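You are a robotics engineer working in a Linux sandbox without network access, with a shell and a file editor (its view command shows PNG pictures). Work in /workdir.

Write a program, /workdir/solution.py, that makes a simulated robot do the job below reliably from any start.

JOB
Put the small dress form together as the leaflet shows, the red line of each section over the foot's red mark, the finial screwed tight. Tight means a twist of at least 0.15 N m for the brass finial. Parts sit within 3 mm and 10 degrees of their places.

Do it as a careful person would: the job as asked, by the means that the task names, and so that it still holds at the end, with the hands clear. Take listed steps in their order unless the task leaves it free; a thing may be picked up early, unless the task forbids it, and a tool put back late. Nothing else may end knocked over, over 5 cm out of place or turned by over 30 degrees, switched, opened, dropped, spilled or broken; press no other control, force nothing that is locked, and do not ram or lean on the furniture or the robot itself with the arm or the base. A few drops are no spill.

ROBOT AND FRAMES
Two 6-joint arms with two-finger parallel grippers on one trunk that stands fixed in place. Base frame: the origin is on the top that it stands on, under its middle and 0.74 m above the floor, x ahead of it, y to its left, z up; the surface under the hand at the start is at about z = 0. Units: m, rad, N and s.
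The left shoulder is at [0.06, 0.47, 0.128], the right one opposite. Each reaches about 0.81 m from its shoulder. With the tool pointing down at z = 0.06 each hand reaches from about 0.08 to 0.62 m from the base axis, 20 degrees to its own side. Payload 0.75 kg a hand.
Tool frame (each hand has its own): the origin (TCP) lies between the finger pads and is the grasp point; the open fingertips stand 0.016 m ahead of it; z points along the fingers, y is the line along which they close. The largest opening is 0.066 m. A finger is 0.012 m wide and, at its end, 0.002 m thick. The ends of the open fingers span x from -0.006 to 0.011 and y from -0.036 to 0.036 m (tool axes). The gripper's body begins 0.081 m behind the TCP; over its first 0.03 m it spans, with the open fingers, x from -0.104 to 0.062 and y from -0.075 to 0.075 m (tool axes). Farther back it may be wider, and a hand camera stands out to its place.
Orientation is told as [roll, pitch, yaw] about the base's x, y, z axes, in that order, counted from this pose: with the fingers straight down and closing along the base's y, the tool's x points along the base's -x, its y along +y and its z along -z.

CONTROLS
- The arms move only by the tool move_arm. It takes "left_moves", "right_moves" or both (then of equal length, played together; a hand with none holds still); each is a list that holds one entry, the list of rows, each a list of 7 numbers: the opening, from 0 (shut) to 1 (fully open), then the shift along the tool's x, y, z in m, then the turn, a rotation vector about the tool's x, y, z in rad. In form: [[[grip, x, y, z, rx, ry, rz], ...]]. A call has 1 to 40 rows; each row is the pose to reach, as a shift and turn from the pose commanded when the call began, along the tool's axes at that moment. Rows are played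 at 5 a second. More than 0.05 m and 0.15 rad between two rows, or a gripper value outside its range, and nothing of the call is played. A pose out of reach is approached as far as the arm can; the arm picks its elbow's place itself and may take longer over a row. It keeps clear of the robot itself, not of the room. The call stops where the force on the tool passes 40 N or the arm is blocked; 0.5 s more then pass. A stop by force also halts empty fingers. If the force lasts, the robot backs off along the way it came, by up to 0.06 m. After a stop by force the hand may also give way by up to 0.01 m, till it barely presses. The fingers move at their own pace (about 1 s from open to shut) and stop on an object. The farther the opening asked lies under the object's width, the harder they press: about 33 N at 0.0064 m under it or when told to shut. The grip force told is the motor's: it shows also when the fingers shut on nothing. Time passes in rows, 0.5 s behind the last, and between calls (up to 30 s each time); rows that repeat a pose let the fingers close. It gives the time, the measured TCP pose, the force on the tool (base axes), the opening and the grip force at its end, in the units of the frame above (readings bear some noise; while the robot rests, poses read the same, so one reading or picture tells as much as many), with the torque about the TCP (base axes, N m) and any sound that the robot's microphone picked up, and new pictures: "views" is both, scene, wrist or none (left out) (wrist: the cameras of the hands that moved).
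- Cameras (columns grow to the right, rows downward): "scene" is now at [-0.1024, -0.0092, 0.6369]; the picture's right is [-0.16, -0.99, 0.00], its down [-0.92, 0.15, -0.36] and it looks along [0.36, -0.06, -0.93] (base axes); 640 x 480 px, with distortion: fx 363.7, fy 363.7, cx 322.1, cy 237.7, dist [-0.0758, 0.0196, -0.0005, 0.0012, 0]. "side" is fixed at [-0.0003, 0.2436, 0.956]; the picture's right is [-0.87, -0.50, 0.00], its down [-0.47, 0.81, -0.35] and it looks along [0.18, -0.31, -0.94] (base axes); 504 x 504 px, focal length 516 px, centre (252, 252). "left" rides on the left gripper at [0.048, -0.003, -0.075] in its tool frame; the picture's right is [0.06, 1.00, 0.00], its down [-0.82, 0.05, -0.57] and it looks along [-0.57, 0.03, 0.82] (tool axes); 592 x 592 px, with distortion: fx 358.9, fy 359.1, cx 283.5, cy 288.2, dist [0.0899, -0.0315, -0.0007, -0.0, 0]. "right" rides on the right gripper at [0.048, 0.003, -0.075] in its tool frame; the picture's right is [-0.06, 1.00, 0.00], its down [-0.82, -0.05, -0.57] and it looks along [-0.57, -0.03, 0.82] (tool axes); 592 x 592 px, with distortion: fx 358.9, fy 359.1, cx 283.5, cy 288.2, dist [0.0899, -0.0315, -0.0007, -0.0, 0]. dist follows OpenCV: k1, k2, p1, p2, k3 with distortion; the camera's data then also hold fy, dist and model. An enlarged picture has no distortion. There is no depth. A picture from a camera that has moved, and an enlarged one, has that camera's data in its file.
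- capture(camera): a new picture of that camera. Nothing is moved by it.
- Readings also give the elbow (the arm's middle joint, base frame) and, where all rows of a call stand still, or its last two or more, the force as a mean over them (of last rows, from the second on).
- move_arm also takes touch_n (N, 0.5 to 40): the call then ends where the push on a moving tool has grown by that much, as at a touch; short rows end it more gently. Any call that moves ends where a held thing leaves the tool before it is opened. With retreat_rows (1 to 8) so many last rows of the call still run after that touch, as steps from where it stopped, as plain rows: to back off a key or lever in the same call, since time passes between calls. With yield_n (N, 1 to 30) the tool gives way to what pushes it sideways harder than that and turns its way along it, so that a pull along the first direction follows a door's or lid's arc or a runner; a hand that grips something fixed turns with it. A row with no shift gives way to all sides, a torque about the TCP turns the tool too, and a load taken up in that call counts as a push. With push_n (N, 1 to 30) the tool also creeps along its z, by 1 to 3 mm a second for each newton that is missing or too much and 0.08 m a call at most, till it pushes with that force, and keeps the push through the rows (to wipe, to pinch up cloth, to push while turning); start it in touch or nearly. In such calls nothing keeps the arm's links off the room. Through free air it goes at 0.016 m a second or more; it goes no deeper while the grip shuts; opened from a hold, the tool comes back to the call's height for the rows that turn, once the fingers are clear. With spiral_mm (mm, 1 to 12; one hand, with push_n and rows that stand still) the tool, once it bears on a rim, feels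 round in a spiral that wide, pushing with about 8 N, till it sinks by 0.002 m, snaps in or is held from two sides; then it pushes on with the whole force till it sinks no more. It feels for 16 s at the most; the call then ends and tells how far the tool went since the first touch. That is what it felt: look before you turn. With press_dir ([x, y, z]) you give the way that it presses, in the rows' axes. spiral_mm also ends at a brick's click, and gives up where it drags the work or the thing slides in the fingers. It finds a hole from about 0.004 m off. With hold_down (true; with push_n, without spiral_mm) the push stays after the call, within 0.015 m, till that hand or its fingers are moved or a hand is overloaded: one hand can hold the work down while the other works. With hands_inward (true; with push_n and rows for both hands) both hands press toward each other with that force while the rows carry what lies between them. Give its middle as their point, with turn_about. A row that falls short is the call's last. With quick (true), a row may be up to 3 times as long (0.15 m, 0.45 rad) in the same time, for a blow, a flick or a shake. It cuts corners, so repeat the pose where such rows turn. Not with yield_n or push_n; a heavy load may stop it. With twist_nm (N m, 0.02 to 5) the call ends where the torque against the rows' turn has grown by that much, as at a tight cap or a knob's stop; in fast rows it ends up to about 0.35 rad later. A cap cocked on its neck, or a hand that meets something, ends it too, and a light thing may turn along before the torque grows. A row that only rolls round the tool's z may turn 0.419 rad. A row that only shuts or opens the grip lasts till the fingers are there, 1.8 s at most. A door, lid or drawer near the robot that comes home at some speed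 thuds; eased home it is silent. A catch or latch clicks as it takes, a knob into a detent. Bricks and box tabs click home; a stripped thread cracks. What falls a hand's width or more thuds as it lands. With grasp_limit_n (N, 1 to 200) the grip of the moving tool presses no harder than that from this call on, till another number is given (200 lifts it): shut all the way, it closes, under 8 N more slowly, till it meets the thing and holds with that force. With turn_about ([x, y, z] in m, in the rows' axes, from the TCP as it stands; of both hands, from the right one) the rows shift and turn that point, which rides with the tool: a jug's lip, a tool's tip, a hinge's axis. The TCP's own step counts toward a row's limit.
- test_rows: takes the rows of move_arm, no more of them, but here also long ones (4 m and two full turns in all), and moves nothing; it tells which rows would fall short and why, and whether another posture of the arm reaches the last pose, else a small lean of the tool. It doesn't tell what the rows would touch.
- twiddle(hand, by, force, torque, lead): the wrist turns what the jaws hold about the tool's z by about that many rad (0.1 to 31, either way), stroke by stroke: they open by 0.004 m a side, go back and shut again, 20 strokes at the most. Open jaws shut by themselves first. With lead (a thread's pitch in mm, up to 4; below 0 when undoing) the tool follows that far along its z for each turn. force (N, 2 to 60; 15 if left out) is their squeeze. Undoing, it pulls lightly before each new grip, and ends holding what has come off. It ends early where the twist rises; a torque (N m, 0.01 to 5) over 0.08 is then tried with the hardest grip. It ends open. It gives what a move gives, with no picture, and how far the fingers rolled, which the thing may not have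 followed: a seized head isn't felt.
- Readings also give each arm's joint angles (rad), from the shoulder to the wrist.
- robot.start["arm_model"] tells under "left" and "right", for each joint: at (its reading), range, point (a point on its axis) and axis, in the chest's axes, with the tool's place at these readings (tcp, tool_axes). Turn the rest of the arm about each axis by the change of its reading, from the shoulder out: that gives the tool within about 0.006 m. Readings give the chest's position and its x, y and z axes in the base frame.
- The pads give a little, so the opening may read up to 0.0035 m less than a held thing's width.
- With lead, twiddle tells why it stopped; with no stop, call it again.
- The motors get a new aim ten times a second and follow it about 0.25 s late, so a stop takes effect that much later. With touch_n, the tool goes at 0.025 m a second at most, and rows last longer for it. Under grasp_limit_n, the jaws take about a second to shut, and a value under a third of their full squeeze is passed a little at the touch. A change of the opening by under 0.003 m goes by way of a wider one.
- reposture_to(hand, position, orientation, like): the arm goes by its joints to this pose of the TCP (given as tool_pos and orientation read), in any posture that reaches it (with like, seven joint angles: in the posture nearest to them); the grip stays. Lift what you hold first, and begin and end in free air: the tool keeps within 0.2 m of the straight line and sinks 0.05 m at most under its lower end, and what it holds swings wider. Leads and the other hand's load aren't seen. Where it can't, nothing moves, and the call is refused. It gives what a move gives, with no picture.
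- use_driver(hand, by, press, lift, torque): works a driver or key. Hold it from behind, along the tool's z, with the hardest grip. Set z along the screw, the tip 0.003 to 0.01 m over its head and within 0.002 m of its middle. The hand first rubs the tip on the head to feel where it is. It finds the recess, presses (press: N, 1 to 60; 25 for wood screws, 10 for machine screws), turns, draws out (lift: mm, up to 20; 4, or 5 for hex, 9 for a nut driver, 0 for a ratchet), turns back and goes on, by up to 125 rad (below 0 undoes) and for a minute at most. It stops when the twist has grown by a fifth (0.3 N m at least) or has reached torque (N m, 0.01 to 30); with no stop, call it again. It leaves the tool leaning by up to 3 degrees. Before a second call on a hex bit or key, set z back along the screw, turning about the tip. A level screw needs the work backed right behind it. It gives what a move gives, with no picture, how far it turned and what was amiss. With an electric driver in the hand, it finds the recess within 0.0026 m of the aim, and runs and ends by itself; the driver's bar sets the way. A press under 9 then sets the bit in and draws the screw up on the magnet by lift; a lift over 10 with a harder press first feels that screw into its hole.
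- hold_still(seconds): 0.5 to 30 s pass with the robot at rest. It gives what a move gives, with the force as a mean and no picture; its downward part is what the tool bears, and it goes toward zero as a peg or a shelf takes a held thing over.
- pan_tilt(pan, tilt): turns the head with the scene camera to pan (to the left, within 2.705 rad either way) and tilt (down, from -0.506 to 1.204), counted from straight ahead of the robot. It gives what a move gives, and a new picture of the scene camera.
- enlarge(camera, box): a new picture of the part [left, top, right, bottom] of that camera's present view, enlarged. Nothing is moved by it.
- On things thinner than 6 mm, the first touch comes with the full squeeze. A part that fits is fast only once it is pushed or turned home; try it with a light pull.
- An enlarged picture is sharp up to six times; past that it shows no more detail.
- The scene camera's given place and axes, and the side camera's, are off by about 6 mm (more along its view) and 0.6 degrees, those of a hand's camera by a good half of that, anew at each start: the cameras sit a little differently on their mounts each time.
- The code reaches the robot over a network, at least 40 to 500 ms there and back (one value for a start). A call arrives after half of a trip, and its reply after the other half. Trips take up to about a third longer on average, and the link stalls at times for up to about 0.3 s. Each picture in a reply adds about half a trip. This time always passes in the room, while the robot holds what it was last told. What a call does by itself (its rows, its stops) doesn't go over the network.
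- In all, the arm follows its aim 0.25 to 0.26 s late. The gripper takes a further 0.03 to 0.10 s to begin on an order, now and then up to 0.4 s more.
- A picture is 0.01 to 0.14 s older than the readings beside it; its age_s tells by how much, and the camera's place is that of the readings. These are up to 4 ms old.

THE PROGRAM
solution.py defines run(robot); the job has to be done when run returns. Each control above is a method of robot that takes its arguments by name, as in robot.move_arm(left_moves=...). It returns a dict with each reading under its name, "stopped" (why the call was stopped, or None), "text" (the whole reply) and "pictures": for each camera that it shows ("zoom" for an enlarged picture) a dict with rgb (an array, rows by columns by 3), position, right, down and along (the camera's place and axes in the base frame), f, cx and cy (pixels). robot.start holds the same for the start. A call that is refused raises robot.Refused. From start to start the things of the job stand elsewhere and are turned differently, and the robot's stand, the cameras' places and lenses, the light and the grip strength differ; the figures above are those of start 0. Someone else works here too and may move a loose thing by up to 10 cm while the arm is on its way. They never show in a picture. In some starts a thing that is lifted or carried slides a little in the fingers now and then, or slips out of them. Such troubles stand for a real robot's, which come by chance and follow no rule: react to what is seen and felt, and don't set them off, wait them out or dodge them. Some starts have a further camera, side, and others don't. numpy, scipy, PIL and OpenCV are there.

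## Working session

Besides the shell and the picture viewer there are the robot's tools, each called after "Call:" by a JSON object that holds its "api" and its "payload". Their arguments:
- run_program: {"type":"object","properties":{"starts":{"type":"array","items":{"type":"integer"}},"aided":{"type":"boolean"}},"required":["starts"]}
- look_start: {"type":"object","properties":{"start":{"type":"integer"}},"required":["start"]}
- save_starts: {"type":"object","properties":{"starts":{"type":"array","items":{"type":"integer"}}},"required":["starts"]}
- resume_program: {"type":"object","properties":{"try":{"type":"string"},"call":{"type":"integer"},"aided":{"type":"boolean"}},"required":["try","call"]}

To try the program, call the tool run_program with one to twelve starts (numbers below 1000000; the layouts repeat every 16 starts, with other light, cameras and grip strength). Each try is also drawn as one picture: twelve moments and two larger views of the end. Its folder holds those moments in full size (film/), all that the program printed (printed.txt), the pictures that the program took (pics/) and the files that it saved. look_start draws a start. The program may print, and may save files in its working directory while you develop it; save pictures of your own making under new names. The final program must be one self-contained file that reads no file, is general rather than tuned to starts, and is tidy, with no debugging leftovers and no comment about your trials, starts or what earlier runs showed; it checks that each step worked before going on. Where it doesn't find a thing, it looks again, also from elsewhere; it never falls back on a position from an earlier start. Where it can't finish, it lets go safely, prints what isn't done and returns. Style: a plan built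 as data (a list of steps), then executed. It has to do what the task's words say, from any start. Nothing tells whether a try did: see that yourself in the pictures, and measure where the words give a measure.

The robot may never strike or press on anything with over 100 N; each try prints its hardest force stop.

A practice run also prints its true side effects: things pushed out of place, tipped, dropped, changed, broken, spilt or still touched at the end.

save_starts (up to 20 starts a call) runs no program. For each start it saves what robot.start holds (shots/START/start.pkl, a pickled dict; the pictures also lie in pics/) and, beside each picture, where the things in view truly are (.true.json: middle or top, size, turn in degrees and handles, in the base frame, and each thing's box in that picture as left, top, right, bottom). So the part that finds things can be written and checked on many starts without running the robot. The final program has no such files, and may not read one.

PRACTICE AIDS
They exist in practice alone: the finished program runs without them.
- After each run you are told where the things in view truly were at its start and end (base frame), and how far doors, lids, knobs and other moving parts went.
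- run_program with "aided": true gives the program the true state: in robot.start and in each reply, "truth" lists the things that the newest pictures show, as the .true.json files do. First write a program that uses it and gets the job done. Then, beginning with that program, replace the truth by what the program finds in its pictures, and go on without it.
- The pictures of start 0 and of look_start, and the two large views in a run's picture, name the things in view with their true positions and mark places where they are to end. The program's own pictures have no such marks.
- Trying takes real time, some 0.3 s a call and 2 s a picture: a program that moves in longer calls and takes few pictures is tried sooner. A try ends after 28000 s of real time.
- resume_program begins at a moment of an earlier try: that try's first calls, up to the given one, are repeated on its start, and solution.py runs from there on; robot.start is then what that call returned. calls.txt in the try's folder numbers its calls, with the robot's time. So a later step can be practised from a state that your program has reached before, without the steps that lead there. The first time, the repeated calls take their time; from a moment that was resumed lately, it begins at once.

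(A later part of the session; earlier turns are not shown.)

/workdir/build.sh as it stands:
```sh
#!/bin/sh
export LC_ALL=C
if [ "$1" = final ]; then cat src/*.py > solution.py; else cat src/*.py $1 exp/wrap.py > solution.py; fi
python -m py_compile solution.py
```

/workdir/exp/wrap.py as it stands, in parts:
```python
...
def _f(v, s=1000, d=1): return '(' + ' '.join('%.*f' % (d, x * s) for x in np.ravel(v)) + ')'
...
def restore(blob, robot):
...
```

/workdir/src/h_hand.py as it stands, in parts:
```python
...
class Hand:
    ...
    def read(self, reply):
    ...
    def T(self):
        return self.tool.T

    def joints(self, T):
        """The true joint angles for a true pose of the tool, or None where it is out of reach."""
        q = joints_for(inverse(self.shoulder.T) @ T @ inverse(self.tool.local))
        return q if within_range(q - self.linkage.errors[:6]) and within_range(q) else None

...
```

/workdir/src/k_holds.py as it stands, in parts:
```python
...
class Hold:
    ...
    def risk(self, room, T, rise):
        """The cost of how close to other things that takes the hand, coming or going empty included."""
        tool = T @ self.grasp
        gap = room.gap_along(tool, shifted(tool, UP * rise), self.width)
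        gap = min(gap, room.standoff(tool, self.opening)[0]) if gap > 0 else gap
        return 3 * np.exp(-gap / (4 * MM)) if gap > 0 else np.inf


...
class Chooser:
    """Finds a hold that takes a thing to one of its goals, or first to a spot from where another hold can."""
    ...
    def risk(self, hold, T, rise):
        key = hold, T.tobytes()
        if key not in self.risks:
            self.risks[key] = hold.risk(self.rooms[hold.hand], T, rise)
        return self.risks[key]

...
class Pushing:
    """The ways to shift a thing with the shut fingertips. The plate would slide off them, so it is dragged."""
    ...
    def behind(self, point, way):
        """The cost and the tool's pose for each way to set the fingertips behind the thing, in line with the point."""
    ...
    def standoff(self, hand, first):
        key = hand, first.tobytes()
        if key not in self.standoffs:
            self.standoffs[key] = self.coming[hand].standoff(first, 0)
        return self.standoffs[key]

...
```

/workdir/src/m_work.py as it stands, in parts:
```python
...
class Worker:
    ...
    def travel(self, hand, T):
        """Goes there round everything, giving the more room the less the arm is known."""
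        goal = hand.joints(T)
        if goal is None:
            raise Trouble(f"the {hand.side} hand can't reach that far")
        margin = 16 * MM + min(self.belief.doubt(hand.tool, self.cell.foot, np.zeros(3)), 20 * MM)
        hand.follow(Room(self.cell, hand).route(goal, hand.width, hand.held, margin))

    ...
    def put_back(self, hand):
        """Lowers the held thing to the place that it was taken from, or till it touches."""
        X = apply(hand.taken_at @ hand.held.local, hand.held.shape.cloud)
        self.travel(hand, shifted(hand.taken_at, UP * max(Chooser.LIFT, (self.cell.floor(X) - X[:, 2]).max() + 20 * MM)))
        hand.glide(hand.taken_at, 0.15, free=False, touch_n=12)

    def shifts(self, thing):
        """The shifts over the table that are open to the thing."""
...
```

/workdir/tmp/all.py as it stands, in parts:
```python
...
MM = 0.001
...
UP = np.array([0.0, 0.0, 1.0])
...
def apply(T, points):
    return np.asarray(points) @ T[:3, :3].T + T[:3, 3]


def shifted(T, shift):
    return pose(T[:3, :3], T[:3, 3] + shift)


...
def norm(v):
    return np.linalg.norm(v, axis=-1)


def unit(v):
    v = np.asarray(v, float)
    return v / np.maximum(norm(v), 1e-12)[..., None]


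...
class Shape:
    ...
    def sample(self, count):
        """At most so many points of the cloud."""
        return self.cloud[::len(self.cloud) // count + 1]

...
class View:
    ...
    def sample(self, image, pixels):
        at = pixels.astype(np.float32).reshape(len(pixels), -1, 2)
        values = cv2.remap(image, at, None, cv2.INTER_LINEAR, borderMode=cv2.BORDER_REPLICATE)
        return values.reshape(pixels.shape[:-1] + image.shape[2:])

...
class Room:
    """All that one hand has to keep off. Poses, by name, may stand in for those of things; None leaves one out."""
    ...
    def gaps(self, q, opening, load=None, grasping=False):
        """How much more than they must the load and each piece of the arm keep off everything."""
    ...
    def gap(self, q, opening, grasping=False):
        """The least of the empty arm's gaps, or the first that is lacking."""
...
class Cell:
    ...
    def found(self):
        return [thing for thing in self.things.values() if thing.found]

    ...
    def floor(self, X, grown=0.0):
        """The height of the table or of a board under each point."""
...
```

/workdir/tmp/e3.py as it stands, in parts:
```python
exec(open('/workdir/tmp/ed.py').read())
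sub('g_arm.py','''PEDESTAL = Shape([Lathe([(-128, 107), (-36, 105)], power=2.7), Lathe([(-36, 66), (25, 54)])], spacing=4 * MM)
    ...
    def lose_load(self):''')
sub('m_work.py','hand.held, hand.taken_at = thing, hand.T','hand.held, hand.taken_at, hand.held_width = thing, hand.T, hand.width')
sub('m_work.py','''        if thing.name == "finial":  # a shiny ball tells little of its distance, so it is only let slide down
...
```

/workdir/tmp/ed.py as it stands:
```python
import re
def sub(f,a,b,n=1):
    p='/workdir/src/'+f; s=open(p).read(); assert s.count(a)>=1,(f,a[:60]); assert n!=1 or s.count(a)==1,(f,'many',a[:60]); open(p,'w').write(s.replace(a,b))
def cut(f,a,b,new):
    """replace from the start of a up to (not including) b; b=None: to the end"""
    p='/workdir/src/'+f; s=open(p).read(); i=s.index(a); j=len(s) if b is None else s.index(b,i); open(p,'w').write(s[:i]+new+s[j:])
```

```bash
cd /workdir && cat src/h_hand.py exp/lib.py exp/wrap.py mkres.sh tools_n.sh
```

```text
# ---------------------------------------------------------------- moving a hand

class Trouble(Exception):
    """Something didn't go as planned."""


MISHAPS = (Trouble, ValueError, IndexError, cv2.error)  # a reckoning that breaks down is met like any other trouble


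class Servos:
    """Learns how far the joints come to rest off their aims.

    Each has a droop, a give under load and a friction, and for either direction a rest that holds only near by.
    """

    def __init__(self):
        self.terms = np.c_[[0, 0.2, 0.22, 0, 0, 0], [0, 0.12, 0.04, 0.5, 0.4, 0], [0.26, 0.75, 0.4, 0.15, 0.18, 0.33],
                           np.zeros((6, 2))] * DEG
        self.P = np.tile(np.diag([0.2, 0.08, 0.15, 0.2, 0.2]) ** 2 * DEG ** 2, (6, 1, 1))

    @staticmethod
    def factors(q, ways):
        return np.c_[np.ones(6), gravity_torques(q), -ways, (1 + ways) / 2, (1 - ways) / 2]

    def lag(self, q, ways):
        return np.sum(self.terms * self.factors(q, ways), 1)

    def travel(self, kept):
        scale = np.array([1, 1, 1, kept, kept])
        self.terms *= scale
        self.P = self.P * np.outer(scale, scale) + np.diag([0.05, 0, 0, 0.2, 0.2]) ** 2 * DEG ** 2 * (1 - kept ** 2)

    def learn(self, q, ways, lag):
        for joint, h in enumerate(self.factors(q, ways)):
            if abs(ways[joint]) == 1:
                P = self.P[joint] + np.diag(h * [0, 0, 0, 1, 1]) * (0.1 * DEG) ** 2
                gain = P @ h / (h @ P @ h + (0.03 * DEG) ** 2)
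                self.terms[joint] += gain * (lag[joint] - h @ self.terms[joint])
                self.P[joint] = P - np.outer(gain, h @ P)


def between(A, B, t):
    return nudged(A, t * twist_between(A, B))


def apart(A, B, arm=0.1):
    """How far two poses differ, in m, with a turn counted at this distance."""
    twist = twist_between(A, B)
    return np.hypot(norm(twist[:3]), arm * norm(twist[3:]))


def paced(line, pace):
    """Joint angles, a set for each row, that run along the line from rest to rest."""
    poses = [tool_pose(q) for q in line]
    steps = [max(apart(A, B, 0.28) / (0.032 * pace), abs(change).max() / 0.13, 1e-9)
             for A, B, change in zip(poses, poses[1:], np.diff(line, axis=0))]
    run = np.r_[0, np.cumsum(steps)]
    speeds = np.arange(1, int(run[-1]) + 5)
    speeds = np.minimum(np.minimum(speeds, speeds[::-1]), 3)
    return np.stack([np.interp(np.cumsum(speeds) / speeds.sum() * run[-1], run, angles) for angles in line.T], 1)


class Hand:
    SLACK = np.r_[[0.4 * MM] * 3, [0.08 * DEG] * 3]

    def __init__(self, cell, side):
        self.cell, self.side, start, add = cell, side, cell.robot.start, cell.belief.add
        self.outward = 1 if side == "left" else -1
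        self.base = pose(None, start["chest position"] + np.array(start["arm_model"][side]["point"][1]))
        self.shoulder = add(Frame(self.base), np.r_[[5 * MM] * 3, [0.6 * DEG] * 3])
        self.linkage = add(Linkage(self.shoulder), np.r_[[2.0] * 6, 0, 0.07, 0.07, 0.4, 0.4, 0.4] * DEG)
        self.tool = add(Frame(np.eye(4), self.linkage), self.SLACK)
        self.mount = inverse(self.read_pose(start)) @ told_pose(start["pictures"][side])
        self.camera = add(Camera(self.mount, self.tool), np.r_[[3.5 * MM] * 3, [0.35 * DEG] * 3])
        self.servos, self.opening = Servos(), OPENING
        self.held, self.taken_at, self.held_width = None, None, 0.0
        self.grip, self.aim, self.aim_known = 1.0, self.read_pose(start), False
        self.rest = pose(DOWN, self.base[:3, 3] + [0.27, 0, 0.15])
        self.read(start)

    def read_pose(self, reply):
        R = Rotation.from_euler("xyz", reply[f"{self.side}_orientation"]).as_matrix()
        return pose(R @ DOWN, reply[f"{self.side}_tool_pos"])

    def read(self, reply):
        self.width = reply[f"{self.side}_grip_width"]
        read = joints_for(inverse(self.base) @ self.read_pose(reply))
        kept = np.exp(-norm(read - self.linkage.read) / 0.4)
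        self.linkage.read = read
        self.linkage.nudge(0)
        self.cell.belief.fade(self.tool, kept, self.SLACK)
        self.tool.local = between(np.eye(4), self.tool.local, kept)

    @property
    def q(self):
        return self.linkage.q

    @property
    def T(self):
        return self.tool.T

    def joints(self, T):
        """The true joint angles for a true pose of the tool, or None where it is out of reach."""
        q = joints_for(inverse(self.shoulder.T) @ T @ inverse(self.tool.local))
        return q if within_range(q - self.linkage.errors[:6]) and within_range(q) else None

    def line(self, A, B, step=8 * MM):
        """The joint angles along a straight line, or None where the arm can't follow it."""
        line = [self.joints(between(A, B, t)) for t in np.linspace(0, 1, int(apart(A, B) / step) + 2)]
        if all(q is not None for q in line) and abs(np.diff(line, axis=0)).max() < 0.25 + 12 * step:
            return np.array(line)

    def pieces(self, q, opening):
        """The shape, the pose and the margin of each piece of the arm, the fingers last."""
        links = [self.shoulder.T @ T for T in link_poses(q)]
        fingers = [(FINGERS[side], links[3] @ pose(None, (0, side * opening / 2, 0)), 2 * MM) for side in FINGERS]
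        return [(shape, links[link], margin) for link, shape, margin in BODY] + fingers

    def aim_for(self, q, ways):
        read = q - self.linkage.error(q)
        return self.base @ tool_pose(read - self.servos.lag(read, ways))

    def lose_aim(self):
        """After a call that chose its own end, the commanded pose can only be guessed."""
        self.aim, self.aim_known = self.aim_for(self.q, np.zeros(6)), False

    def regain_aim(self):
        if not self.aim_known:
            aim = self.aim_for(self.q, np.zeros(6))
            orientation = Rotation.from_matrix(aim[:3, :3] @ DOWN).as_euler("xyz")
            like = np.insert(self.linkage.read * [-self.outward, 1, 1, -self.outward, 1, -self.outward], 2, 0)
            self.cell.call("reposture_to", hand=self.side, position=aim[:3, 3].tolist(),
                           orientation=orientation.tolist(), like=like.tolist())
            self.aim, self.aim_known = aim, True

    def feel_slide(self):
        """Takes in how far a tapering load has slid down, if the fingers have closed further. Returns that depth."""
        closed, self.held_width = self.held_width - self.width, self.width
        if closed < 3 * MM:
            return 0.0
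        X, down, depths = apply(self.held.local, self.held.shape.cloud), -self.T[2, :3], np.arange(0, 45, 2) * MM
        padded = (Y[(abs(Y[:, 0]) < 6 * MM) & (abs(Y[:, 2] - 3 * MM) < 10 * MM), 1] for Y in
                  (X + down * depth for depth in depths))
        widths = np.array([np.ptp(across) if len(across) else 0.0 for across in padded])
        depth = depths[abs(widths[0] - closed - widths).argmin()]
        self.held.local = shifted(self.held.local, down * depth)
        return depth

    def lose_load(self):
        self.cell.belief.attach(self.held, None)
        self.held.found, self.held = False, None

    def play(self, aims, **options):
        """Sends the aims as rows. Tells whether they were cut short by the twist that was asked for."""
        for part in np.array_split(aims, (len(aims) + 39) // 40):
            rows = [[self.grip, *T[:3, 3].tolist(), *turn_of(T[:3, :3]).tolist()] for T in inverse(self.aim) @ part]
            reply = self.cell.call("move_arm", **{f"{self.side}_moves": [rows]}, **options)
            self.aim = part[-1]
            stop = reply["stopped"] or "out of reach" in reply["text"] and "unable to reach a pose"
            if stop:
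                self.lose_aim()
                if "torque grew" in stop:
                    return True
                if self.held and "left the tool" in stop:
                    self.lose_load()
                raise Trouble(f"the {self.side} hand was {stop}")
        return False

    def roll_to(self, angle, advance=0.0, step=0.41, **options):
        """Rolls the tool till its last joint reads the angle, and advances it along its axis meanwhile."""
        change = angle - joints_for(inverse(self.base) @ self.aim)[5]
        shares = np.linspace(0, 1, int(abs(change) / step) + 2)[1:]
        return self.play(np.array([self.aim @ pose(about_z(change * t), UP * advance * t) for t in shares]), **options)

    def follow(self, lines, pace=1.0, free=True, **options):
        """Moves along lines of true joint angles, each joint led by its friction and at last left without strain."""
        path, ways, aims = np.vstack([paced(line, pace) for line in lines]), np.zeros(6), []
        if free:
            self.servos.travel(np.exp(-norm(path[-1] - self.q) / 0.4))
        for before, q in zip([self.q, *path], path):
            ways = np.clip(ways + (q - before) / (0.04 * DEG), -1, 1)
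            aims.append(self.aim_for(q, ways))
        self.play(np.array(aims + aims[-1:] * 2 + [self.aim_for(path[-1], 0 * ways)]), **options)
        goal = tool_pose(path[-1])
        if free and not self.aim_known:
            self.aim = shifted(self.aim, np.clip((tool_pose(self.q) - goal)[:3, 3], -3 * MM, 3 * MM))
        elif free:
            if apart(tool_pose(self.q), goal) > 6 * MM + 0.03 * norm(goal[:2, 3]) ** 2:
                self.lose_aim()
                raise Trouble(f"the {self.side} hand is held up")
            self.servos.learn(self.linkage.read, ways, self.linkage.read - joints_for(inverse(self.base) @ aims[-1]))

    def glide(self, T, pace=0.4, **options):
        """Moves straight to the pose."""
        goal, line = self.joints(T), self.line(self.T, T)
        if goal is None:
            raise Trouble(f"the {self.side} hand can't reach that far")
        if line is None and apart(self.T, T) > 30 * MM:
            raise Trouble(f"the {self.side} hand can't go straight there")
        self.follow([np.linspace(self.q, goal, 4) if line is None else line], pace, **options)

    def settle(self, T, within, tries, spot=(0, 0, 0), weights=1.0):
        """Moves straight to the pose, and again till the readings put a spot of the tool that near its place."""
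        for _ in range(tries):
            miss = twist_between(self.T @ pose(None, spot), T @ pose(None, spot))
            if np.hypot(norm(miss[:3] * weights), 0.06 * norm(miss[3:])) > within:
                self.glide(T)

    def open_to(self, width):
        self.grip, self.opening = float(np.clip(width / OPENING, 0, 1)), width or self.opening
        self.play(np.array([self.aim] * 3))
# common development helpers
exec(open('exp/replay.py').read())
import time
def snap(run,step):
    L=pickle.load(open('runs/%s/log.pkl'%run,'rb')); return restore(L['snaps'][step][1],None)
def explain(room,q,opening,load=None):
    hand=room.hand; out=[]
    for name,(shape,T,m) in zip('upper fore wrist body f1 f2'.split(),hand.pieces(q,opening)):
        X=apply(T,shape.cloud); d,i=room.tree.query(X); k=d.argmin()
        out.append('%s %.0f@%s h%.0f'%(name,(d[k]-m)*1000,_f(room.tree.data[i[k]],d=0),min(99,(room.height(X)-m)*1000)))
    return ' | '.join(out)
def resume(run,step,stop):
    """the present code from the snapshot of a step, on the logged replies up to call stop"""
    d='runs/'+run; R=Replay(d,stop); n,blob=R.log['snaps'][step]
    for nm,kk,r in R.log['replies'][:n]:
        for c in r.get('pictures',{}): R.files.remove(next(f for f in R.files if f.endswith(c+'.png')))
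    R.n=n; _LOG['replies'][:]=[None]*n; _LOG['lines'].clear(); b=restore(blob,Recorder(R)); _last['R']=R
    try:
        for s in PLAN[step:]: _carry(b,s)
    except Stop: pass
    return b
def truth_at(run,n):
    """the newest truth of each thing up to call n"""
    L=pickle.load(open('runs/%s/log.pkl'%run,'rb')); out={}
    for r in [L['start']]+[x[2] for x in L['replies'][:n]]:
        t=r.get('truth') or []
        for e in (t if isinstance(t,list) else t.values()): out[e.get('name')]=e
    return out
def desc(h): return '%s%d/%d'%(h.hand.side[0],np.round(np.degrees(np.arccos(-h.grasp[2,2]))*np.sign(-h.grasp[2,0]+1e-9)),round(h.shakiness/.8))
def pics(run):
    L=pickle.load(open('runs/%s/log.pkl'%run,'rb')); files=sorted(glob.glob('runs/%s/pics/[0-9]*.png'%run)); out={}
    for n,r in enumerate([L['start']]+[x[2] for x in L['replies']]):
        for c,p in r.get('pictures',{}).items(): f=next(f for f in files if f.endswith(c+'.png')); files.remove(f); out[n]=f
    return out


# ================================================================ development only
import pickle, time, traceback, sys
_LOG = {'replies': [], 'lines': []}
_T0 = time.time()
_TN={'foot':'iron foot','pole':'square pole','column':'wooden column','hip':'hip section','waist':'waist section','bust':'bust section','neck':'neck piece','plate':'neck plate','finial':'brass finial'}
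def note(*a):
    _LOG['lines'].append('%3d ' % len(_LOG['replies']) + ' '.join(str(x) for x in a))
def _strip(r):
    return {k: ({c: {a: b for a, b in p.items() if a != 'rgb'} for c, p in v.items()} if k == 'pictures' else v) for k, v in r.items()}
def _f(v, s=1000, d=1): return '(' + ' '.join('%.*f' % (d, x * s) for x in np.ravel(v)) + ')'
def _tw(t): return _f(t[:3]) + _f(t[3:], 57.3)
class Recorder:
    def __init__(s, robot):
        s._r, s.start, s.Refused = robot, robot.start, robot.Refused
        _LOG['start'] = _strip(robot.start)
    def __getattr__(s, name):
        def call(**k):
            try: r = getattr(s._r, name)(**k)
            except s.Refused as e:
                _LOG['replies'].append((name, k, {'refused': str(e)})); note(name, 'REFUSED', e); raise
            _LOG['replies'].append((name, k, _strip(r)))
            if r.get('stopped'): note(name, 'STOPPED', r['stopped'])
            if 'sound' in r.get('text', '').lower(): note('SOUND', [l for l in r['text'].split('\n') if 'sound' in l.lower()])
            return r
        return call
def _spy(cls, name, before=None, after=None):
    f = getattr(cls, name)
    def g(*a, **k):
        c = before(*a, **k) if before else None
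        r = f(*a, **k)
        if after: after(c, r, *a, **k)
        return r
    setattr(cls, name, g)
_last = {}
def _fit_after(c, r, *a, **k): _last.setdefault('fits', []).append(r)
_spy(View, 'fit', after=_fit_after)
def _sight_before(cell, view, thing, *a, **k):
    _last['fits'] = []; return inverse(view.camera.T) @ thing.T, cell.belief.doubt(thing, view.camera, thing.shape.middle)
def _sight_after(c, r, cell, view, thing, *a, **k):
    if _last['fits']:
        b = max(_last['fits'], key=lambda s: s.share); M = pose(None, thing.shape.middle)
        note('   see', 'scene' if view.camera is cell.scene else 'hand', thing.name, r, '%.2f n%d d%.1f' % (b.share, b.count, c[1] * 1000) + (' first %.2f' % _last['fits'][0].share if len(_last['fits']) > 1 else ''), _tw(twist_between(view.camera.T @ c[0] @ M, (thing.T if r else b.T) @ M)))
_spy(Cell, 'sight', _sight_before, _sight_after)
_spy(Cell, 'find', after=lambda c, r, cell, view, t: note('  find', t.name, t.found, _f(t.middle, d=0), 'tilt %.0f' % (angle_between(t.T[:3, 2], UP) / DEG)))
_spy(Cell, 'best_option', after=lambda c, r, cell, view, t: note('   cand', t.name, '%.2f' % r[0]))
def _follow_after(c, r, hand, lines, *a, **k):
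    note('  move', hand.side, len(lines), 'to', _f(hand.T[:3, 3], d=0), 'err', _tw(twist_between(hand.shoulder.T @ tool_pose(lines[-1][-1]) @ hand.tool.local, hand.T)), 'F', _f(_LOG['replies'][-1][2][hand.side + '_ft_force'], 1, 0))
_spy(Hand, 'follow', after=_follow_after)
_spy(Hand, 'open_to', after=lambda c, r, hand, w: note('  grip', hand.side, '%.1f -> %.1f' % (w * 1000, hand.width * 1000)))
_spy(Chooser, 'choose', after=lambda c, r, ch, *a, **k: note(' choose NONE') if r[0] is None else note(' choose', ch.thing.name, r[0].hand.side, 'angle %.0f' % (np.degrees(np.arccos(-r[0].grasp[2, 2])) * np.sign(1e-9 - r[0].grasp[2, 0])), _f(r[0].grasp[:3, 3]), 'direct' if r[1] is None else _f(r[1][:3, 3], d=0)))
for _c in (Worker, Builder):
    for _n in list(vars(_c)):
        if callable(vars(_c)[_n]) and _n not in ('__init__', 'travel', 'viewpoints', 'goals', 'seats', 'nearest_goal', 'height_on', 'pin_on', 'stack', 'loosen_stand', 'seated', 'view_from', 'withdraw', 'confirm_front', 'check_hold', 'locate', 'awkwardness', 'red_line_errors', 'over_finial', 'shifts', 'choose_tipping', 'inspect', 'between_fingers') and not isinstance(vars(_c)[_n], (staticmethod, type)):
            _spy(_c, _n, before=lambda self, *a, _n=_n, **k: (_last.update(builder=self), note(_n.upper(), *[getattr(x, 'name', getattr(x, 'side', getattr(x, 'part', ''))) for x in a], '%.0fs' % (time.time() - _T0))))
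for _s in PLAN: _s.skill = getattr(Builder, _s.skill.__name__)
_spy(Builder, 'height_on', after=lambda c, r, b, j, *a: b.things[j.part].parent is not None and note('  height', j.part, _tw(twist_between(b.nearest_goal(j), b.things[j.part].T))))
_spy(Pushing, 'choose', after=lambda c, r, *a: note('  push', r[0].side, _f(r[1][:3, 3]), _f(r[1][:3, 2], 1), _f(r[2])))
_spy(Hand, 'roll_to', after=lambda c, r, h, *a, **k: note('  roll', r, k.get('twist_nm', ''), 'q5 %.2f' % h.linkage.read[5], _f(h.T[:3, 3]), 'T', _LOG['replies'][-1][2][h.side + '_torque'][2], 'F', _f(_LOG['replies'][-1][2][h.side + '_ft_force'], 1, 0), 'w%.1f' % (h.width * 1000)))
_spy(Cell, 'check_front', after=lambda c, r, cell, v, t, h: t.front < 40 and note('   front', t.name, '%.0f' % t.front))
_spy(Builder, 'red_line_errors', after=lambda c, r, b: note('  red lines', _f(r, 57.3)))
_spy(Builder, 'awkwardness', after=lambda c, r, b, j, s=None: s is None and note('  awkward', j.part, '%.2f' % r))
_spy(Cell, 'learn_cast', after=lambda c, r, cell, v: note('   cast', _f(v.camera.cast, 1, 2)))
_spy(Hand, 'feel_slide', after=lambda c, r, h: r and note('  slid', '%.0f' % (r * 1000)))
_init = Trouble.__init__
Trouble.__init__ = lambda self, *a: (note('TROUBLE', *a), _init(self, *a))[1]
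_spy(Builder, 'recover', before=lambda b: sys.exc_info()[0] not in (None, Trouble) and note('MISHAP', traceback.format_exc()))
_run = run
def run(robot):
    try: _run(Recorder(robot))
    except Exception as e:
        note(traceback.format_exc()); print('EXC', repr(e)[:300])
        if (type(robot).__name__ == 'Replay'): raise
    finally:
        if not (type(robot).__name__ == 'Replay'):
            open('notes.txt', 'w').write('\n'.join(_LOG['lines']) + '\n'); pickle.dump(_LOG, open('log.pkl', 'wb'))
            print('calls', len(_LOG['replies']), 'real %.0fs' % (time.time() - _T0), 'cpu %.0fs' % time.process_time(), 'troubles', sum('TROUBLE' in l for l in _LOG['lines']))
# ---- snapshots for resume_program
import io, base64, zlib
def _statics():
    d = {('shape', k): v for k, v in SHAPES.items()}
    d.update({('cls', k): v for k, v in globals().items() if isinstance(v, type) and v.__module__ == __name__})
    d.update({('looks', k): v for k, v in LOOKS.items()})
    return d
def snapshot(b):
    ids = {id(v): k for k, v in _statics().items()}; ids[id(b.cell.robot)] = ('robot', '')
    class P(pickle.Pickler):
        def persistent_id(s, o): return ids.get(id(o))
    lens = b.cell.lens
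    if lens: b.cell.lens = dict(lens, rgb=np.zeros(lens['rgb'].shape[:2] + (0,), np.uint8))
    f = io.BytesIO(); P(f).dump(b); b.cell.lens = lens
    return zlib.compress(f.getvalue())
def restore(blob, robot):
    st = _statics(); st['robot', ''] = robot
    class U(pickle.Unpickler):
        def persistent_load(s, k): return st[tuple(k)]
    b = U(io.BytesIO(zlib.decompress(blob))).load(); _last['builder'] = b
    b.__dict__.setdefault('pushed_by', np.zeros(3)); b.__dict__.setdefault('pushed_for', None)
    b.cell.__dict__.setdefault('random', np.random.default_rng(0))
    for h in b.hands: h.__dict__.setdefault('held_width', 0.0)
    for t in b.things.values(): t.__dict__.setdefault('tilts', t.looks.tilts)
    for c in [b.cell.scene] + [h.camera for h in b.hands]: c.__class__ = Camera
    return b
_carry = carry_out
def carry_out(builder, step):
    _LOG.setdefault('snaps', {})[PLAN.index(step)] = (len(_LOG['replies']), snapshot(builder))
    return _carry(builder, step)
#!/bin/sh
# usage: mkres.sh snap.b64 exp.py  : builds a solution that restores the snapshot and calls experiment(builder)
export LC_ALL=C
{ cat src/*.py exp/wrap.py; echo "_SNAP = '$(cat $1)'"; cat $2; cat <<'E2'

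def _run(robot):
    experiment(restore(base64.b64decode(_SNAP), robot))
E2
} > solution.py
python -m py_compile solution.py
#!/bin/sh
# notes of run $1 between calls $2 and $3, leaving out sightings of things other than those matching $4
awk -v a=$2 -v b=$3 '$1>=a && $1<=b' runs/$1/notes.txt | awk -v k="${4:-zzz}" '!/ see / || $4 ~ k' | cut -c1-135
```

```bash
cd /workdir && export LC_ALL=C OMP_NUM_THREADS=1 && cat src/g_arm.py | head -80 && python - <<'E'
exec(open('/workdir/tmp/ed.py').read())
sub('m_work.py','''        self.travel(hand, shifted(hand.taken_at, UP * max(Chooser.LIFT, (self.cell.floor(X) - X[:, 2]).max() + 20 * MM)))
''','''        rise = max(Chooser.LIFT, (self.cell.floor(X) - X[:, 2]).max() + 20 * MM)
        self.travel(hand, shifted(hand.taken_at, UP * rise))
''')
E
./build.sh; cat > tmp/h9.py <<'E'
exec(open('exp/lib.py').read())
b=restore(base64.b64decode(open('tmp/blob122.b64').read()),None); t=b.things['column']; cell=b.cell
print(_f(t.middle),_f(t.T[:3,2],1,2))
X=apply(t.T,t.shape.sample(300)); room=Room(cell,b.hands[0],column=None)
d,i=room.tree.query(X); print('gap',d.min(),_f(room.tree.data[i[d.argmin()]]))
sh=list(b.shifts(t)); print(len(sh)); 
for s in sh: print(_f(s,d=0),end=' ')
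P=Pushing(cell,t)
for s in sh:
    if abs(norm(s)-0.042)>0.001: continue
    res=[]
    for (more,first),hand in itertools.product(P.behind(t.middle,unit(s)),cell.hands):
        q=hand.joints(first)
        if q is None: continue
        res.append((P.coming[hand].gap(q,0,grasping=True),hand,first,q))
    if res:
        g,hand,first,q=max(res,key=lambda r:r[0])
        print('\n',_f(s,d=0),len(res),'%.1f'%(g*1000),hand.side,_f(first[:3,3],d=0),_f(first[:3,2],1,2),_f(list(P.coming[hand].gaps(q,0,grasping=True)),d=0))
E
python tmp/h9.py
```

```text
# ---------------------------------------------------------------- the arm's joints and body
# Joint angles are the same for both arms here, and poses count from the shoulder.

UPPER_ARM, ELBOW_BEND, FOREARM, WRIST_TO_TCP = np.hypot(0.3, 0.06), np.arctan2(0.06, 0.3), 0.3, 0.1998
LOWEST = np.array([-2.6, -1.7, 0.45, -2.9, 0.2, -2.9])
HIGHEST = np.array([2.6, 1.17, 3.05, 2.9, 2.16, 2.9])
OPENING = 0.066
DOWN = np.diag([-1.0, 1.0, -1.0])


def link_poses(q):
    """The poses of the upper arm, the forearm, the wrist and the tool."""
    upper = about_z(q[0]) @ about_y(q[1])
    fore = upper @ about_y(q[2])
    wrist = fore @ about_z(q[3]) @ about_y(q[4])
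    elbow = upper @ [0.06, 0, 0.3]
    centre = elbow + fore[:, 2] * FOREARM
    return (pose(upper), pose(fore, elbow), pose(wrist, centre),
            pose(wrist @ about_z(q[5]), centre + wrist[:, 2] * WRIST_TO_TCP))


def tool_pose(q):
    return link_poses(q)[3]


def joints_for(T):
    """The joint angles that reach the pose, or come nearest, with the elbow up and the wrist bent forward."""
    centre = T[:3, 3] - T[:3, 2] * WRIST_TO_TCP
    span = np.clip(norm(centre), 0.05, UPPER_ARM + FOREARM - 1e-9)
    raised = np.arccos((UPPER_ARM ** 2 + span ** 2 - FOREARM ** 2) / (2 * UPPER_ARM * span))
    bent = np.arccos((span ** 2 - UPPER_ARM ** 2 - FOREARM ** 2) / (2 * UPPER_ARM * FOREARM))
    q0, q1, q2 = heading(centre), angle_between(centre, UP) - raised - ELBOW_BEND, bent + ELBOW_BEND
    M = (about_z(q0) @ about_y(q1 + q2)).T @ T[:3, :3]
    return np.array([q0, q1, q2, heading(M[:, 2]), np.arccos(np.clip(M[2, 2], -1, 1)), np.arctan2(M[2, 1], -M[2, 0])])


def within_range(q):
    return bool(np.all(q > LOWEST) and np.all(q < HIGHEST))


def joint_axes(q):
    """Each joint's axis and a point on it."""
    upper, fore, wrist, _ = link_poses(q)
    return (np.array([UP, upper[:3, 1], upper[:3, 1], fore[:3, 2], wrist[:3, 1], wrist[:3, 2]]),
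            np.array([upper[:3, 3]] * 2 + [fore[:3, 3]] + [wrist[:3, 3]] * 3))


def gravity_torques(q):
    upper, fore, wrist, tool = link_poses(q)
    masses = [(0.8, 1, apply(upper, [0.04, 0, 0.195])), (0.32, 2, apply(fore, [0, 0, 0.105])),
              (0.41, 3, apply(fore, [0, 0, 0.24])), (0.12, 4, apply(wrist, [0, 0, 0.045])),
              (0.65, 5, apply(tool, [-0.018, 0, -0.095]))]
    axes, points = joint_axes(q)
    return sum(-9.81 * kg * np.sum(np.cross(UP, axes) * (at - points), 1) * (np.arange(6) <= last)
               for kg, last, at in masses)


class Linkage(Frame):
    """The tool as seen from the shoulder. Its unknowns are each joint's zero error and its give under load."""
    size = 12

    def __init__(self, shoulder):
        super().__init__(np.eye(4), shoulder)
        self.errors, self.read, self.q = np.zeros(12), np.zeros(6), np.zeros(6)

    def error(self, q):
        return self.errors[:6] + self.errors[6:] * gravity_torques(q)

    def nudge(self, step):
        self.errors = self.errors + step
        self.q = self.read + self.error(self.read)
        self.local = tool_pose(self.q)

    def slopes(self):
        axes, points = joint_axes(self.q)
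        J = np.kron(np.eye(2), self.parent.T[:3, :3]) @ np.c_[np.cross(axes, self.local[:3, 3] - points), axes].T
        return np.c_[J, J * gravity_torques(self.read)]

(34.1 46.1 15.0) (0.82 -0.57 0.02)
gap 0.0006337552066323127 (27.6 33.4 8.9)
58
(24 0 0) (33 0 0) (42 0 0) (60 0 0) (80 0 0) (14 4 0) (23 6 0) (32 9 0) (41 11 0) (58 16 0) (77 21 0) (13 7 0) (21 12 0) (29 16 0) (36 21 0) (52 30 0) (69 40 0) (11 11 0) (17 17 0) (23 23 0) (30 30 0) (42 42 0) (57 57 0) (8 13 0) (12 21 0) (17 29 0) (21 36 0) (30 52 0) (4 14 0) (6 23 0) (9 32 0) (11 41 0) (16 58 0) (0 15 0) (0 24 0) (0 33 0) (0 42 0) (0 60 0) (-6 23 0) (-9 32 0) (-11 41 0) (-16 58 0) (-16 29 0) (-21 36 0) (-30 52 0) (-40 69 0) (-30 30 0) (-42 42 0) (-52 30 0) (40 -69 0) (42 -42 0) (57 -57 0) (52 -30 0) (69 -40 0) (32 -9 0) (41 -11 0) (58 -16 0) (77 -21 0) 
 (42 0 0) 33 -2.3 right (-10 47 19) (0.66 0.24 -0.71) (-2 -3 -5 -7 2 23 -23)

 (41 11 0) 35 -2.1 left (-9 39 19) (0.61 -0.35 -0.71) (-2 -3 -5 27 38 31 -23)

 (36 21 0) 37 -1.8 right (3 30 22) (0.41 -0.11 -0.91) (-2 -3 -5 -8 -11 23 -32)

 (30 30 0) 32 -2.0 right (7 21 19) (0.30 0.64 -0.71) (-2 -3 -5 -3 30 36 -34)

 (21 36 0) 32 -2.2 right (13 18 19) (0.68 0.18 -0.71) (-2 -2 -6 -8 -5 25 -34)

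 (11 41 0) 33 -2.1 right (26 13 22) (-0.21 0.37 -0.91) (-2 -3 -5 18 38 36 -34)

 (0 42 0) 31 -1.8 left (33 8 22) (0.30 0.30 -0.91) (-2 -2 -5 -8 -10 21 -32)

 (-11 41 0) 31 -1.4 left (45 9 22) (-0.37 0.21 -0.91) (-1 -3 -1 38 38 20 -12)

 (-21 36 0) 32 -1.6 right (52 15 22) (-0.21 0.37 -0.91) (-2 -2 -3 38 38 36 -18)

 (-30 30 0) 35 9.7 left (65 22 19) (-0.71 0.00 -0.71) (10 13 17 19 30 22 38)

 (41 -11 0) 32 0.5 left (-4 61 19) (0.35 -0.61 -0.71) (5 1 7 38 38 38 38)
```

```bash
cd /workdir && export LC_ALL=C OMP_NUM_THREADS=1 && sed -n 80,110p src/g_arm.py; cat > tmp/h9.py <<'E'
exec(open('exp/lib.py').read())
b=restore(base64.b64decode(open('tmp/blob122.b64').read()),None); t=b.things['column']; cell=b.cell
for o in cell.found(): print(o.name,_f(o.middle,d=0))
sh=list(b.shifts(t))
P=Pushing(cell,t)
for s in sh:
    res=[]
    for (more,first),hand in itertools.product(P.behind(t.middle,unit(s)),cell.hands):
        q=hand.joints(first)
        if q is None: continue
        g=P.coming[hand].gap(q,0,grasping=True)
        if g>0:
            last=shifted(first,s+unit(s)*8*MM); ql=hand.joints(last)
            print(_f(s,d=0),'%.1f'%(g*1000),hand.side,_f(first[:3,3],d=0),_f(first[:3,2],1,2),'standoff %.1f'%(P.standoff(hand,first)[0]*1000),'last',None if ql is None else _f(list(P.under_way[hand].gaps(ql,0,grasping=True)),d=0), P.risk(hand,first,s))
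E
python tmp/h9.py
```

```text
def block(x, y, z):
    return Prism([(end, *x, *y) for end in z])


def pointing(azimuth, tilt):
    """The tool's axes when it leans from straight down toward the azimuth, its camera underneath."""
    return about_z(azimuth) @ about_y(-tilt) @ DOWN


# The link that each piece rides on, its shape, and how far it keeps off things when it has to come close.
BODY = [
    (0, Shape([block((-25, 25), (-50, 50), (90, 300)), block((0, 85), (-50, 50), (275, 325))],
              spacing=30 * MM), 15 * MM),
    (1, Shape([block((-25, 25), (-42, 42), (-20, 90)), block((-22, 22), (-28, 28), (90, 320))],
              spacing=22 * MM), 12 * MM),
    (2, Shape([block((-45, 22), (-30, 30), (-15, 70))], spacing=18 * MM), 10 * MM),
    (3, Shape([block((-22, 22), (-75, 75), (-100, -81)), block((-45, 25), (-25, 25), (-135, -100)),
               block((-108, -45), (-25, 25), (-143, -103)), block((22, 62), (-18, 18), (-105, -78))],
              spacing=8 * MM), 6 * MM),
]
FINGERS = {side: Shape([Prism([(z, x0, x1, *sorted((0, side * thick))) for z, x0, x1, thick in
                               [(-81, -28, 30, 30), (-50, -28, 30, 24), (16, -6, 9, 2.5)]])], spacing=5 * MM)
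           for side in (-1, 1)}
# What the robot keeps its own arms off: each pedestal, from its shoulder, and the head's mast.
PEDESTAL = Shape([Lathe([(-128, 90), (-93, 107), (-36, 105)], sharp=(1,), power=2.7), Lathe([(-36, 66), (25, 54)])],
                 spacing=4 * MM)
MAST = Shape([Lathe([(0, 38), (30, 50), (60, 50)]), Prism([(40, -42, 22, -29, 29), (600, -182, -118, -29, 29)])],
             spacing=6 * MM)
foot (257 -44 20)
pole (256 -44 146)
bust (157 301 44)
hip (166 179 33)
waist (6 188 27)
column (34 46 15)
plate (246 92 5)
finial (62 -236 23)
neck (156 -349 10)
section board (157 222 4)
pole board (113 -226 4)
leaflet (521 -135 133)
(-30 30 0) 0.0 left (61 19 19) (-0.50 0.50 -0.71) standoff 0.0 last (-2 -2 6 38 38 18 -10) inf
(-30 30 0) 0.0 right (61 19 19) (-0.50 0.50 -0.71) standoff 0.0 last (-2 -2 6 38 38 30 -18) inf
(-30 30 0) 1.9 left (62 17 19) (-0.64 0.30 -0.71) standoff -0.9 last (-2 -3 11 38 38 20 -9) inf
(-30 30 0) 0.4 right (62 17 19) (-0.64 0.30 -0.71) standoff -0.9 last (-2 -3 11 38 38 26 -14) inf
(-30 30 0) 3.5 left (62 17 19) (-0.64 0.30 -0.71) standoff -0.3 last (-2 -2 15 38 38 20 -7) inf
(-30 30 0) 0.4 right (62 17 19) (-0.64 0.30 -0.71) standoff 0.2 last (-2 -2 15 38 38 26 -12) inf
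(-30 30 0) 9.7 left (65 22 19) (-0.71 0.00 -0.71) standoff 3.1 last (-2 4 16 38 38 26 38) inf
(-30 30 0) 9.7 right (65 22 19) (-0.71 0.00 -0.71) standoff 3.1 last (-2 4 16 38 38 21 -1) inf
(-30 30 0) 6.4 left (65 22 19) (-0.71 0.00 -0.71) standoff 3.6 last (8 -1 17 38 38 26 38) inf
(-30 30 0) 6.4 right (65 22 19) (-0.71 0.00 -0.71) standoff 3.6 last (8 -1 17 38 38 21 38) inf
(-30 30 0) 5.1 left (60 22 22) (-0.42 0.00 -0.91) standoff 5.1 last (-2 -2 0 38 38 31 -6) inf
(-30 30 0) 5.1 right (60 22 22) (-0.42 0.00 -0.91) standoff 5.1 last (-2 -2 0 38 38 22 -9) inf
(-30 30 0) 3.8 left (60 22 22) (-0.42 0.00 -0.91) standoff 3.8 last (-1 -3 0 38 38 31 -5) inf
(-30 30 0) 3.8 right (60 22 22) (-0.42 0.00 -0.91) standoff 3.8 last None inf
(-42 42 0) 0.0 left (61 19 19) (-0.50 0.50 -0.71) standoff 0.0 last (-3 -3 -4 33 38 19 -14) inf
(-42 42 0) 0.0 right (61 19 19) (-0.50 0.50 -0.71) standoff 0.0 last None inf
(-42 42 0) 1.9 left (62 17 19) (-0.64 0.30 -0.71) standoff -0.9 last (-3 -3 -0 38 38 21 -7) inf
(-42 42 0) 0.4 right (62 17 19) (-0.64 0.30 -0.71) standoff -0.9 last (-3 -3 -0 38 38 25 -12) inf
(-42 42 0) 3.5 left (62 17 19) (-0.64 0.30 -0.71) standoff -0.3 last (-3 -3 11 38 38 21 -6) inf
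(-42 42 0) 0.4 right (62 17 19) (-0.64 0.30 -0.71) standoff 0.2 last (-3 -3 11 38 38 25 -10) inf
(-42 42 0) 9.7 left (65 22 19) (-0.71 0.00 -0.71) standoff 3.1 last (2 12 17 38 38 28 38) inf
(-42 42 0) 9.7 right (65 22 19) (-0.71 0.00 -0.71) standoff 3.1 last (2 12 17 38 38 20 38) inf
(-42 42 0) 6.4 left (65 22 19) (-0.71 0.00 -0.71) standoff 3.6 last (16 5 17 38 38 28 38) inf
(-42 42 0) 6.4 right (65 22 19) (-0.71 0.00 -0.71) standoff 3.6 last (16 5 17 38 38 20 38) inf
(-42 42 0) 5.1 left (60 22 22) (-0.42 0.00 -0.91) standoff 5.1 last (-2 1 13 38 38 33 -2) inf
(-42 42 0) 5.1 right (60 22 22) (-0.42 0.00 -0.91) standoff 5.1 last (-2 1 13 38 38 21 -4) inf
(-42 42 0) 3.8 left (60 22 22) (-0.42 0.00 -0.91) standoff 3.8 last (4 -1 13 38 38 33 -0) inf
(-42 42 0) 3.8 right (60 22 22) (-0.42 0.00 -0.91) standoff 3.8 last None inf
(-52 30 0) 8.5 left (67 27 19) (-0.61 0.35 -0.71) standoff 6.0 last (-3 -3 -3 38 38 20 -15) inf
(-52 30 0) 8.4 left (67 27 19) (-0.61 0.35 -0.71) standoff 5.9 last (-2 -2 3 38 38 20 -13) inf
(-52 30 0) 5.1 left (67 26 19) (-0.70 0.12 -0.71) standoff 2.5 last (-2 -2 6 38 38 24 -12) inf
(-52 30 0) 9.1 right (67 26 19) (-0.70 0.12 -0.71) standoff 6.3 last (-2 -2 6 38 38 22 -12) inf
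(-52 30 0) 5.1 left (67 26 19) (-0.70 0.12 -0.71) standoff 2.5 last (-3 -2 6 38 38 24 -10) inf
(-52 30 0) 6.6 right (67 26 19) (-0.70 0.12 -0.71) standoff 4.7 last (-3 -2 6 38 38 22 -11) inf
(-52 30 0) 7.4 left (68 27 19) (-0.45 0.54 -0.71) standoff 5.2 last (-3 -2 -5 26 38 18 -23) inf
(-52 30 0) 7.4 right (68 27 19) (-0.45 0.54 -0.71) standoff 5.8 last (-3 -2 -5 31 38 30 -31) inf
(-52 30 0) 9.0 left (68 27 19) (-0.45 0.54 -0.71) standoff 6.3 last (-3 -2 -5 26 38 18 -21) inf
(-52 30 0) 9.0 right (68 27 19) (-0.45 0.54 -0.71) standoff 9.0 last None inf
(-52 30 0) 9.1 left (69 31 19) (-0.68 -0.18 -0.71) standoff 9.1 last (-3 6 17 38 38 32 -2) inf
(-52 30 0) 9.1 right (69 31 19) (-0.68 -0.18 -0.71) standoff 6.4 last (-3 6 17 37 38 19 38) inf
(-52 30 0) 4.8 left (69 31 19) (-0.68 -0.18 -0.71) standoff 3.3 last (10 1 17 38 38 32 38) inf
(-52 30 0) 4.8 right (69 31 19) (-0.68 -0.18 -0.71) standoff 3.3 last (10 1 17 37 38 19 38) inf
(-52 30 0) 0.9 left (63 29 22) (-0.37 0.21 -0.91) standoff 0.9 last (-3 -3 -5 18 38 27 -11) inf
(-52 30 0) 6.7 left (63 27 22) (-0.42 0.07 -0.91) standoff 6.7 last (-3 -2 -2 29 38 30 -12) inf
(-52 30 0) 6.7 right (63 27 22) (-0.42 0.07 -0.91) standoff 6.7 last (-3 -2 -2 23 38 23 -13) inf
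(-52 30 0) 5.6 left (63 27 22) (-0.42 0.07 -0.91) standoff 5.6 last (-3 -3 3 29 38 30 -10) inf
(-52 30 0) 4.5 right (65 30 22) (-0.41 -0.11 -0.91) standoff 4.5 last (-3 -1 -1 38 38 20 -8) inf
(-52 30 0) 0.6 left (65 30 22) (-0.41 -0.11 -0.91) standoff 0.6 last (1 -2 -1 38 38 36 -6) inf
(-52 30 0) 0.6 right (65 30 22) (-0.41 -0.11 -0.91) standoff 0.6 last (1 -2 -1 38 38 20 -7) inf
(40 -69 0) 8.1 left (13 84 19) (0.54 -0.45 -0.71) standoff 8.1 last (-3 -3 -5 -8 21 31 -31) inf
(40 -69 0) 11.4 left (13 84 19) (0.54 -0.45 -0.71) standoff 11.4 last (-3 -3 -5 -8 21 31 -28) inf
(40 -69 0) 7.5 left (15 78 22) (0.21 -0.37 -0.91) standoff 7.5 last (-2 -2 -5 -8 9 35 -30) inf
(40 -69 0) 7.5 left (15 78 22) (0.21 -0.37 -0.91) standoff 7.5 last (-2 -2 -6 -8 9 35 -16) inf
(40 -69 0) 5.1 left (13 78 22) (0.07 -0.42 -0.91) standoff 5.1 last (-2 -3 -4 5 30 36 -33) inf
(40 -69 0) 6.5 left (13 78 22) (0.07 -0.42 -0.91) standoff 6.5 last (-3 -1 -5 5 30 36 -7) inf
(40 -69 0) 0.5 left (16 80 22) (-0.11 -0.41 -0.91) standoff 0.5 last (-2 -2 7 38 38 36 -1) inf
(40 -69 0) 4.0 left (16 80 22) (-0.11 -0.41 -0.91) standoff 4.0 last (-3 -3 1 38 38 36 -4) inf
(42 -42 0) 7.4 left (7 73 19) (0.50 -0.50 -0.71) standoff 7.4 last (-3 -3 -5 10 38 34 -33) inf
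(42 -42 0) 8.2 left (7 73 19) (0.50 -0.50 -0.71) standoff 8.2 last (-2 -2 -6 10 38 34 -15) inf
(42 -42 0) 2.6 left (7 75 19) (0.64 -0.30 -0.71) standoff 2.6 last (-3 -4 -5 -7 8 29 -31) inf
(42 -42 0) 3.4 left (10 72 22) (-0.00 -0.42 -0.91) standoff 3.4 last (-1 -2 6 27 38 38 38) inf
(57 -57 0) 7.4 left (7 73 19) (0.50 -0.50 -0.71) standoff 7.4 last (-2 -2 -5 -4 35 33 -32) inf
(57 -57 0) 8.2 left (7 73 19) (0.50 -0.50 -0.71) standoff 8.2 last (-3 -3 -5 -4 35 33 -16) inf
(57 -57 0) 2.6 left (7 75 19) (0.64 -0.30 -0.71) standoff 2.6 last (-3 -2 -5 -8 -4 28 -24) inf
(57 -57 0) 3.4 left (10 72 22) (-0.00 -0.42 -0.91) standoff 3.4 last (3 -2 -1 38 38 37 38) inf
(52 -30 0) 4.3 left (0 65 19) (0.45 -0.54 -0.71) standoff 4.3 last (-4 -4 -5 25 38 36 -31) inf
(52 -30 0) 2.4 left (0 65 19) (0.45 -0.54 -0.71) standoff 2.4 last (-3 -3 -4 25 38 36 -4) inf
(69 -40 0) 4.3 left (0 65 19) (0.45 -0.54 -0.71) standoff 4.3 last (-3 -3 -5 14 38 35 -32) inf
(69 -40 0) 2.4 left (0 65 19) (0.45 -0.54 -0.71) standoff 2.4 last (-2 -2 -4 14 38 35 -6) inf
(32 -9 0) 0.5 left (-4 61 19) (0.35 -0.61 -0.71) standoff 0.5 last (-1 -2 -6 32 38 38 38) inf
(41 -11 0) 0.5 left (-4 61 19) (0.35 -0.61 -0.71) standoff 0.5 last (3 -2 -5 30 38 38 38) inf
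(58 -16 0) 0.5 left (-4 61 19) (0.35 -0.61 -0.71) standoff 0.5 last (13 3 1 27 38 38 38) inf
(77 -21 0) 0.5 left (-4 61 19) (0.35 -0.61 -0.71) standoff 0.5 last (27 23 9 27 38 38 38) inf
```

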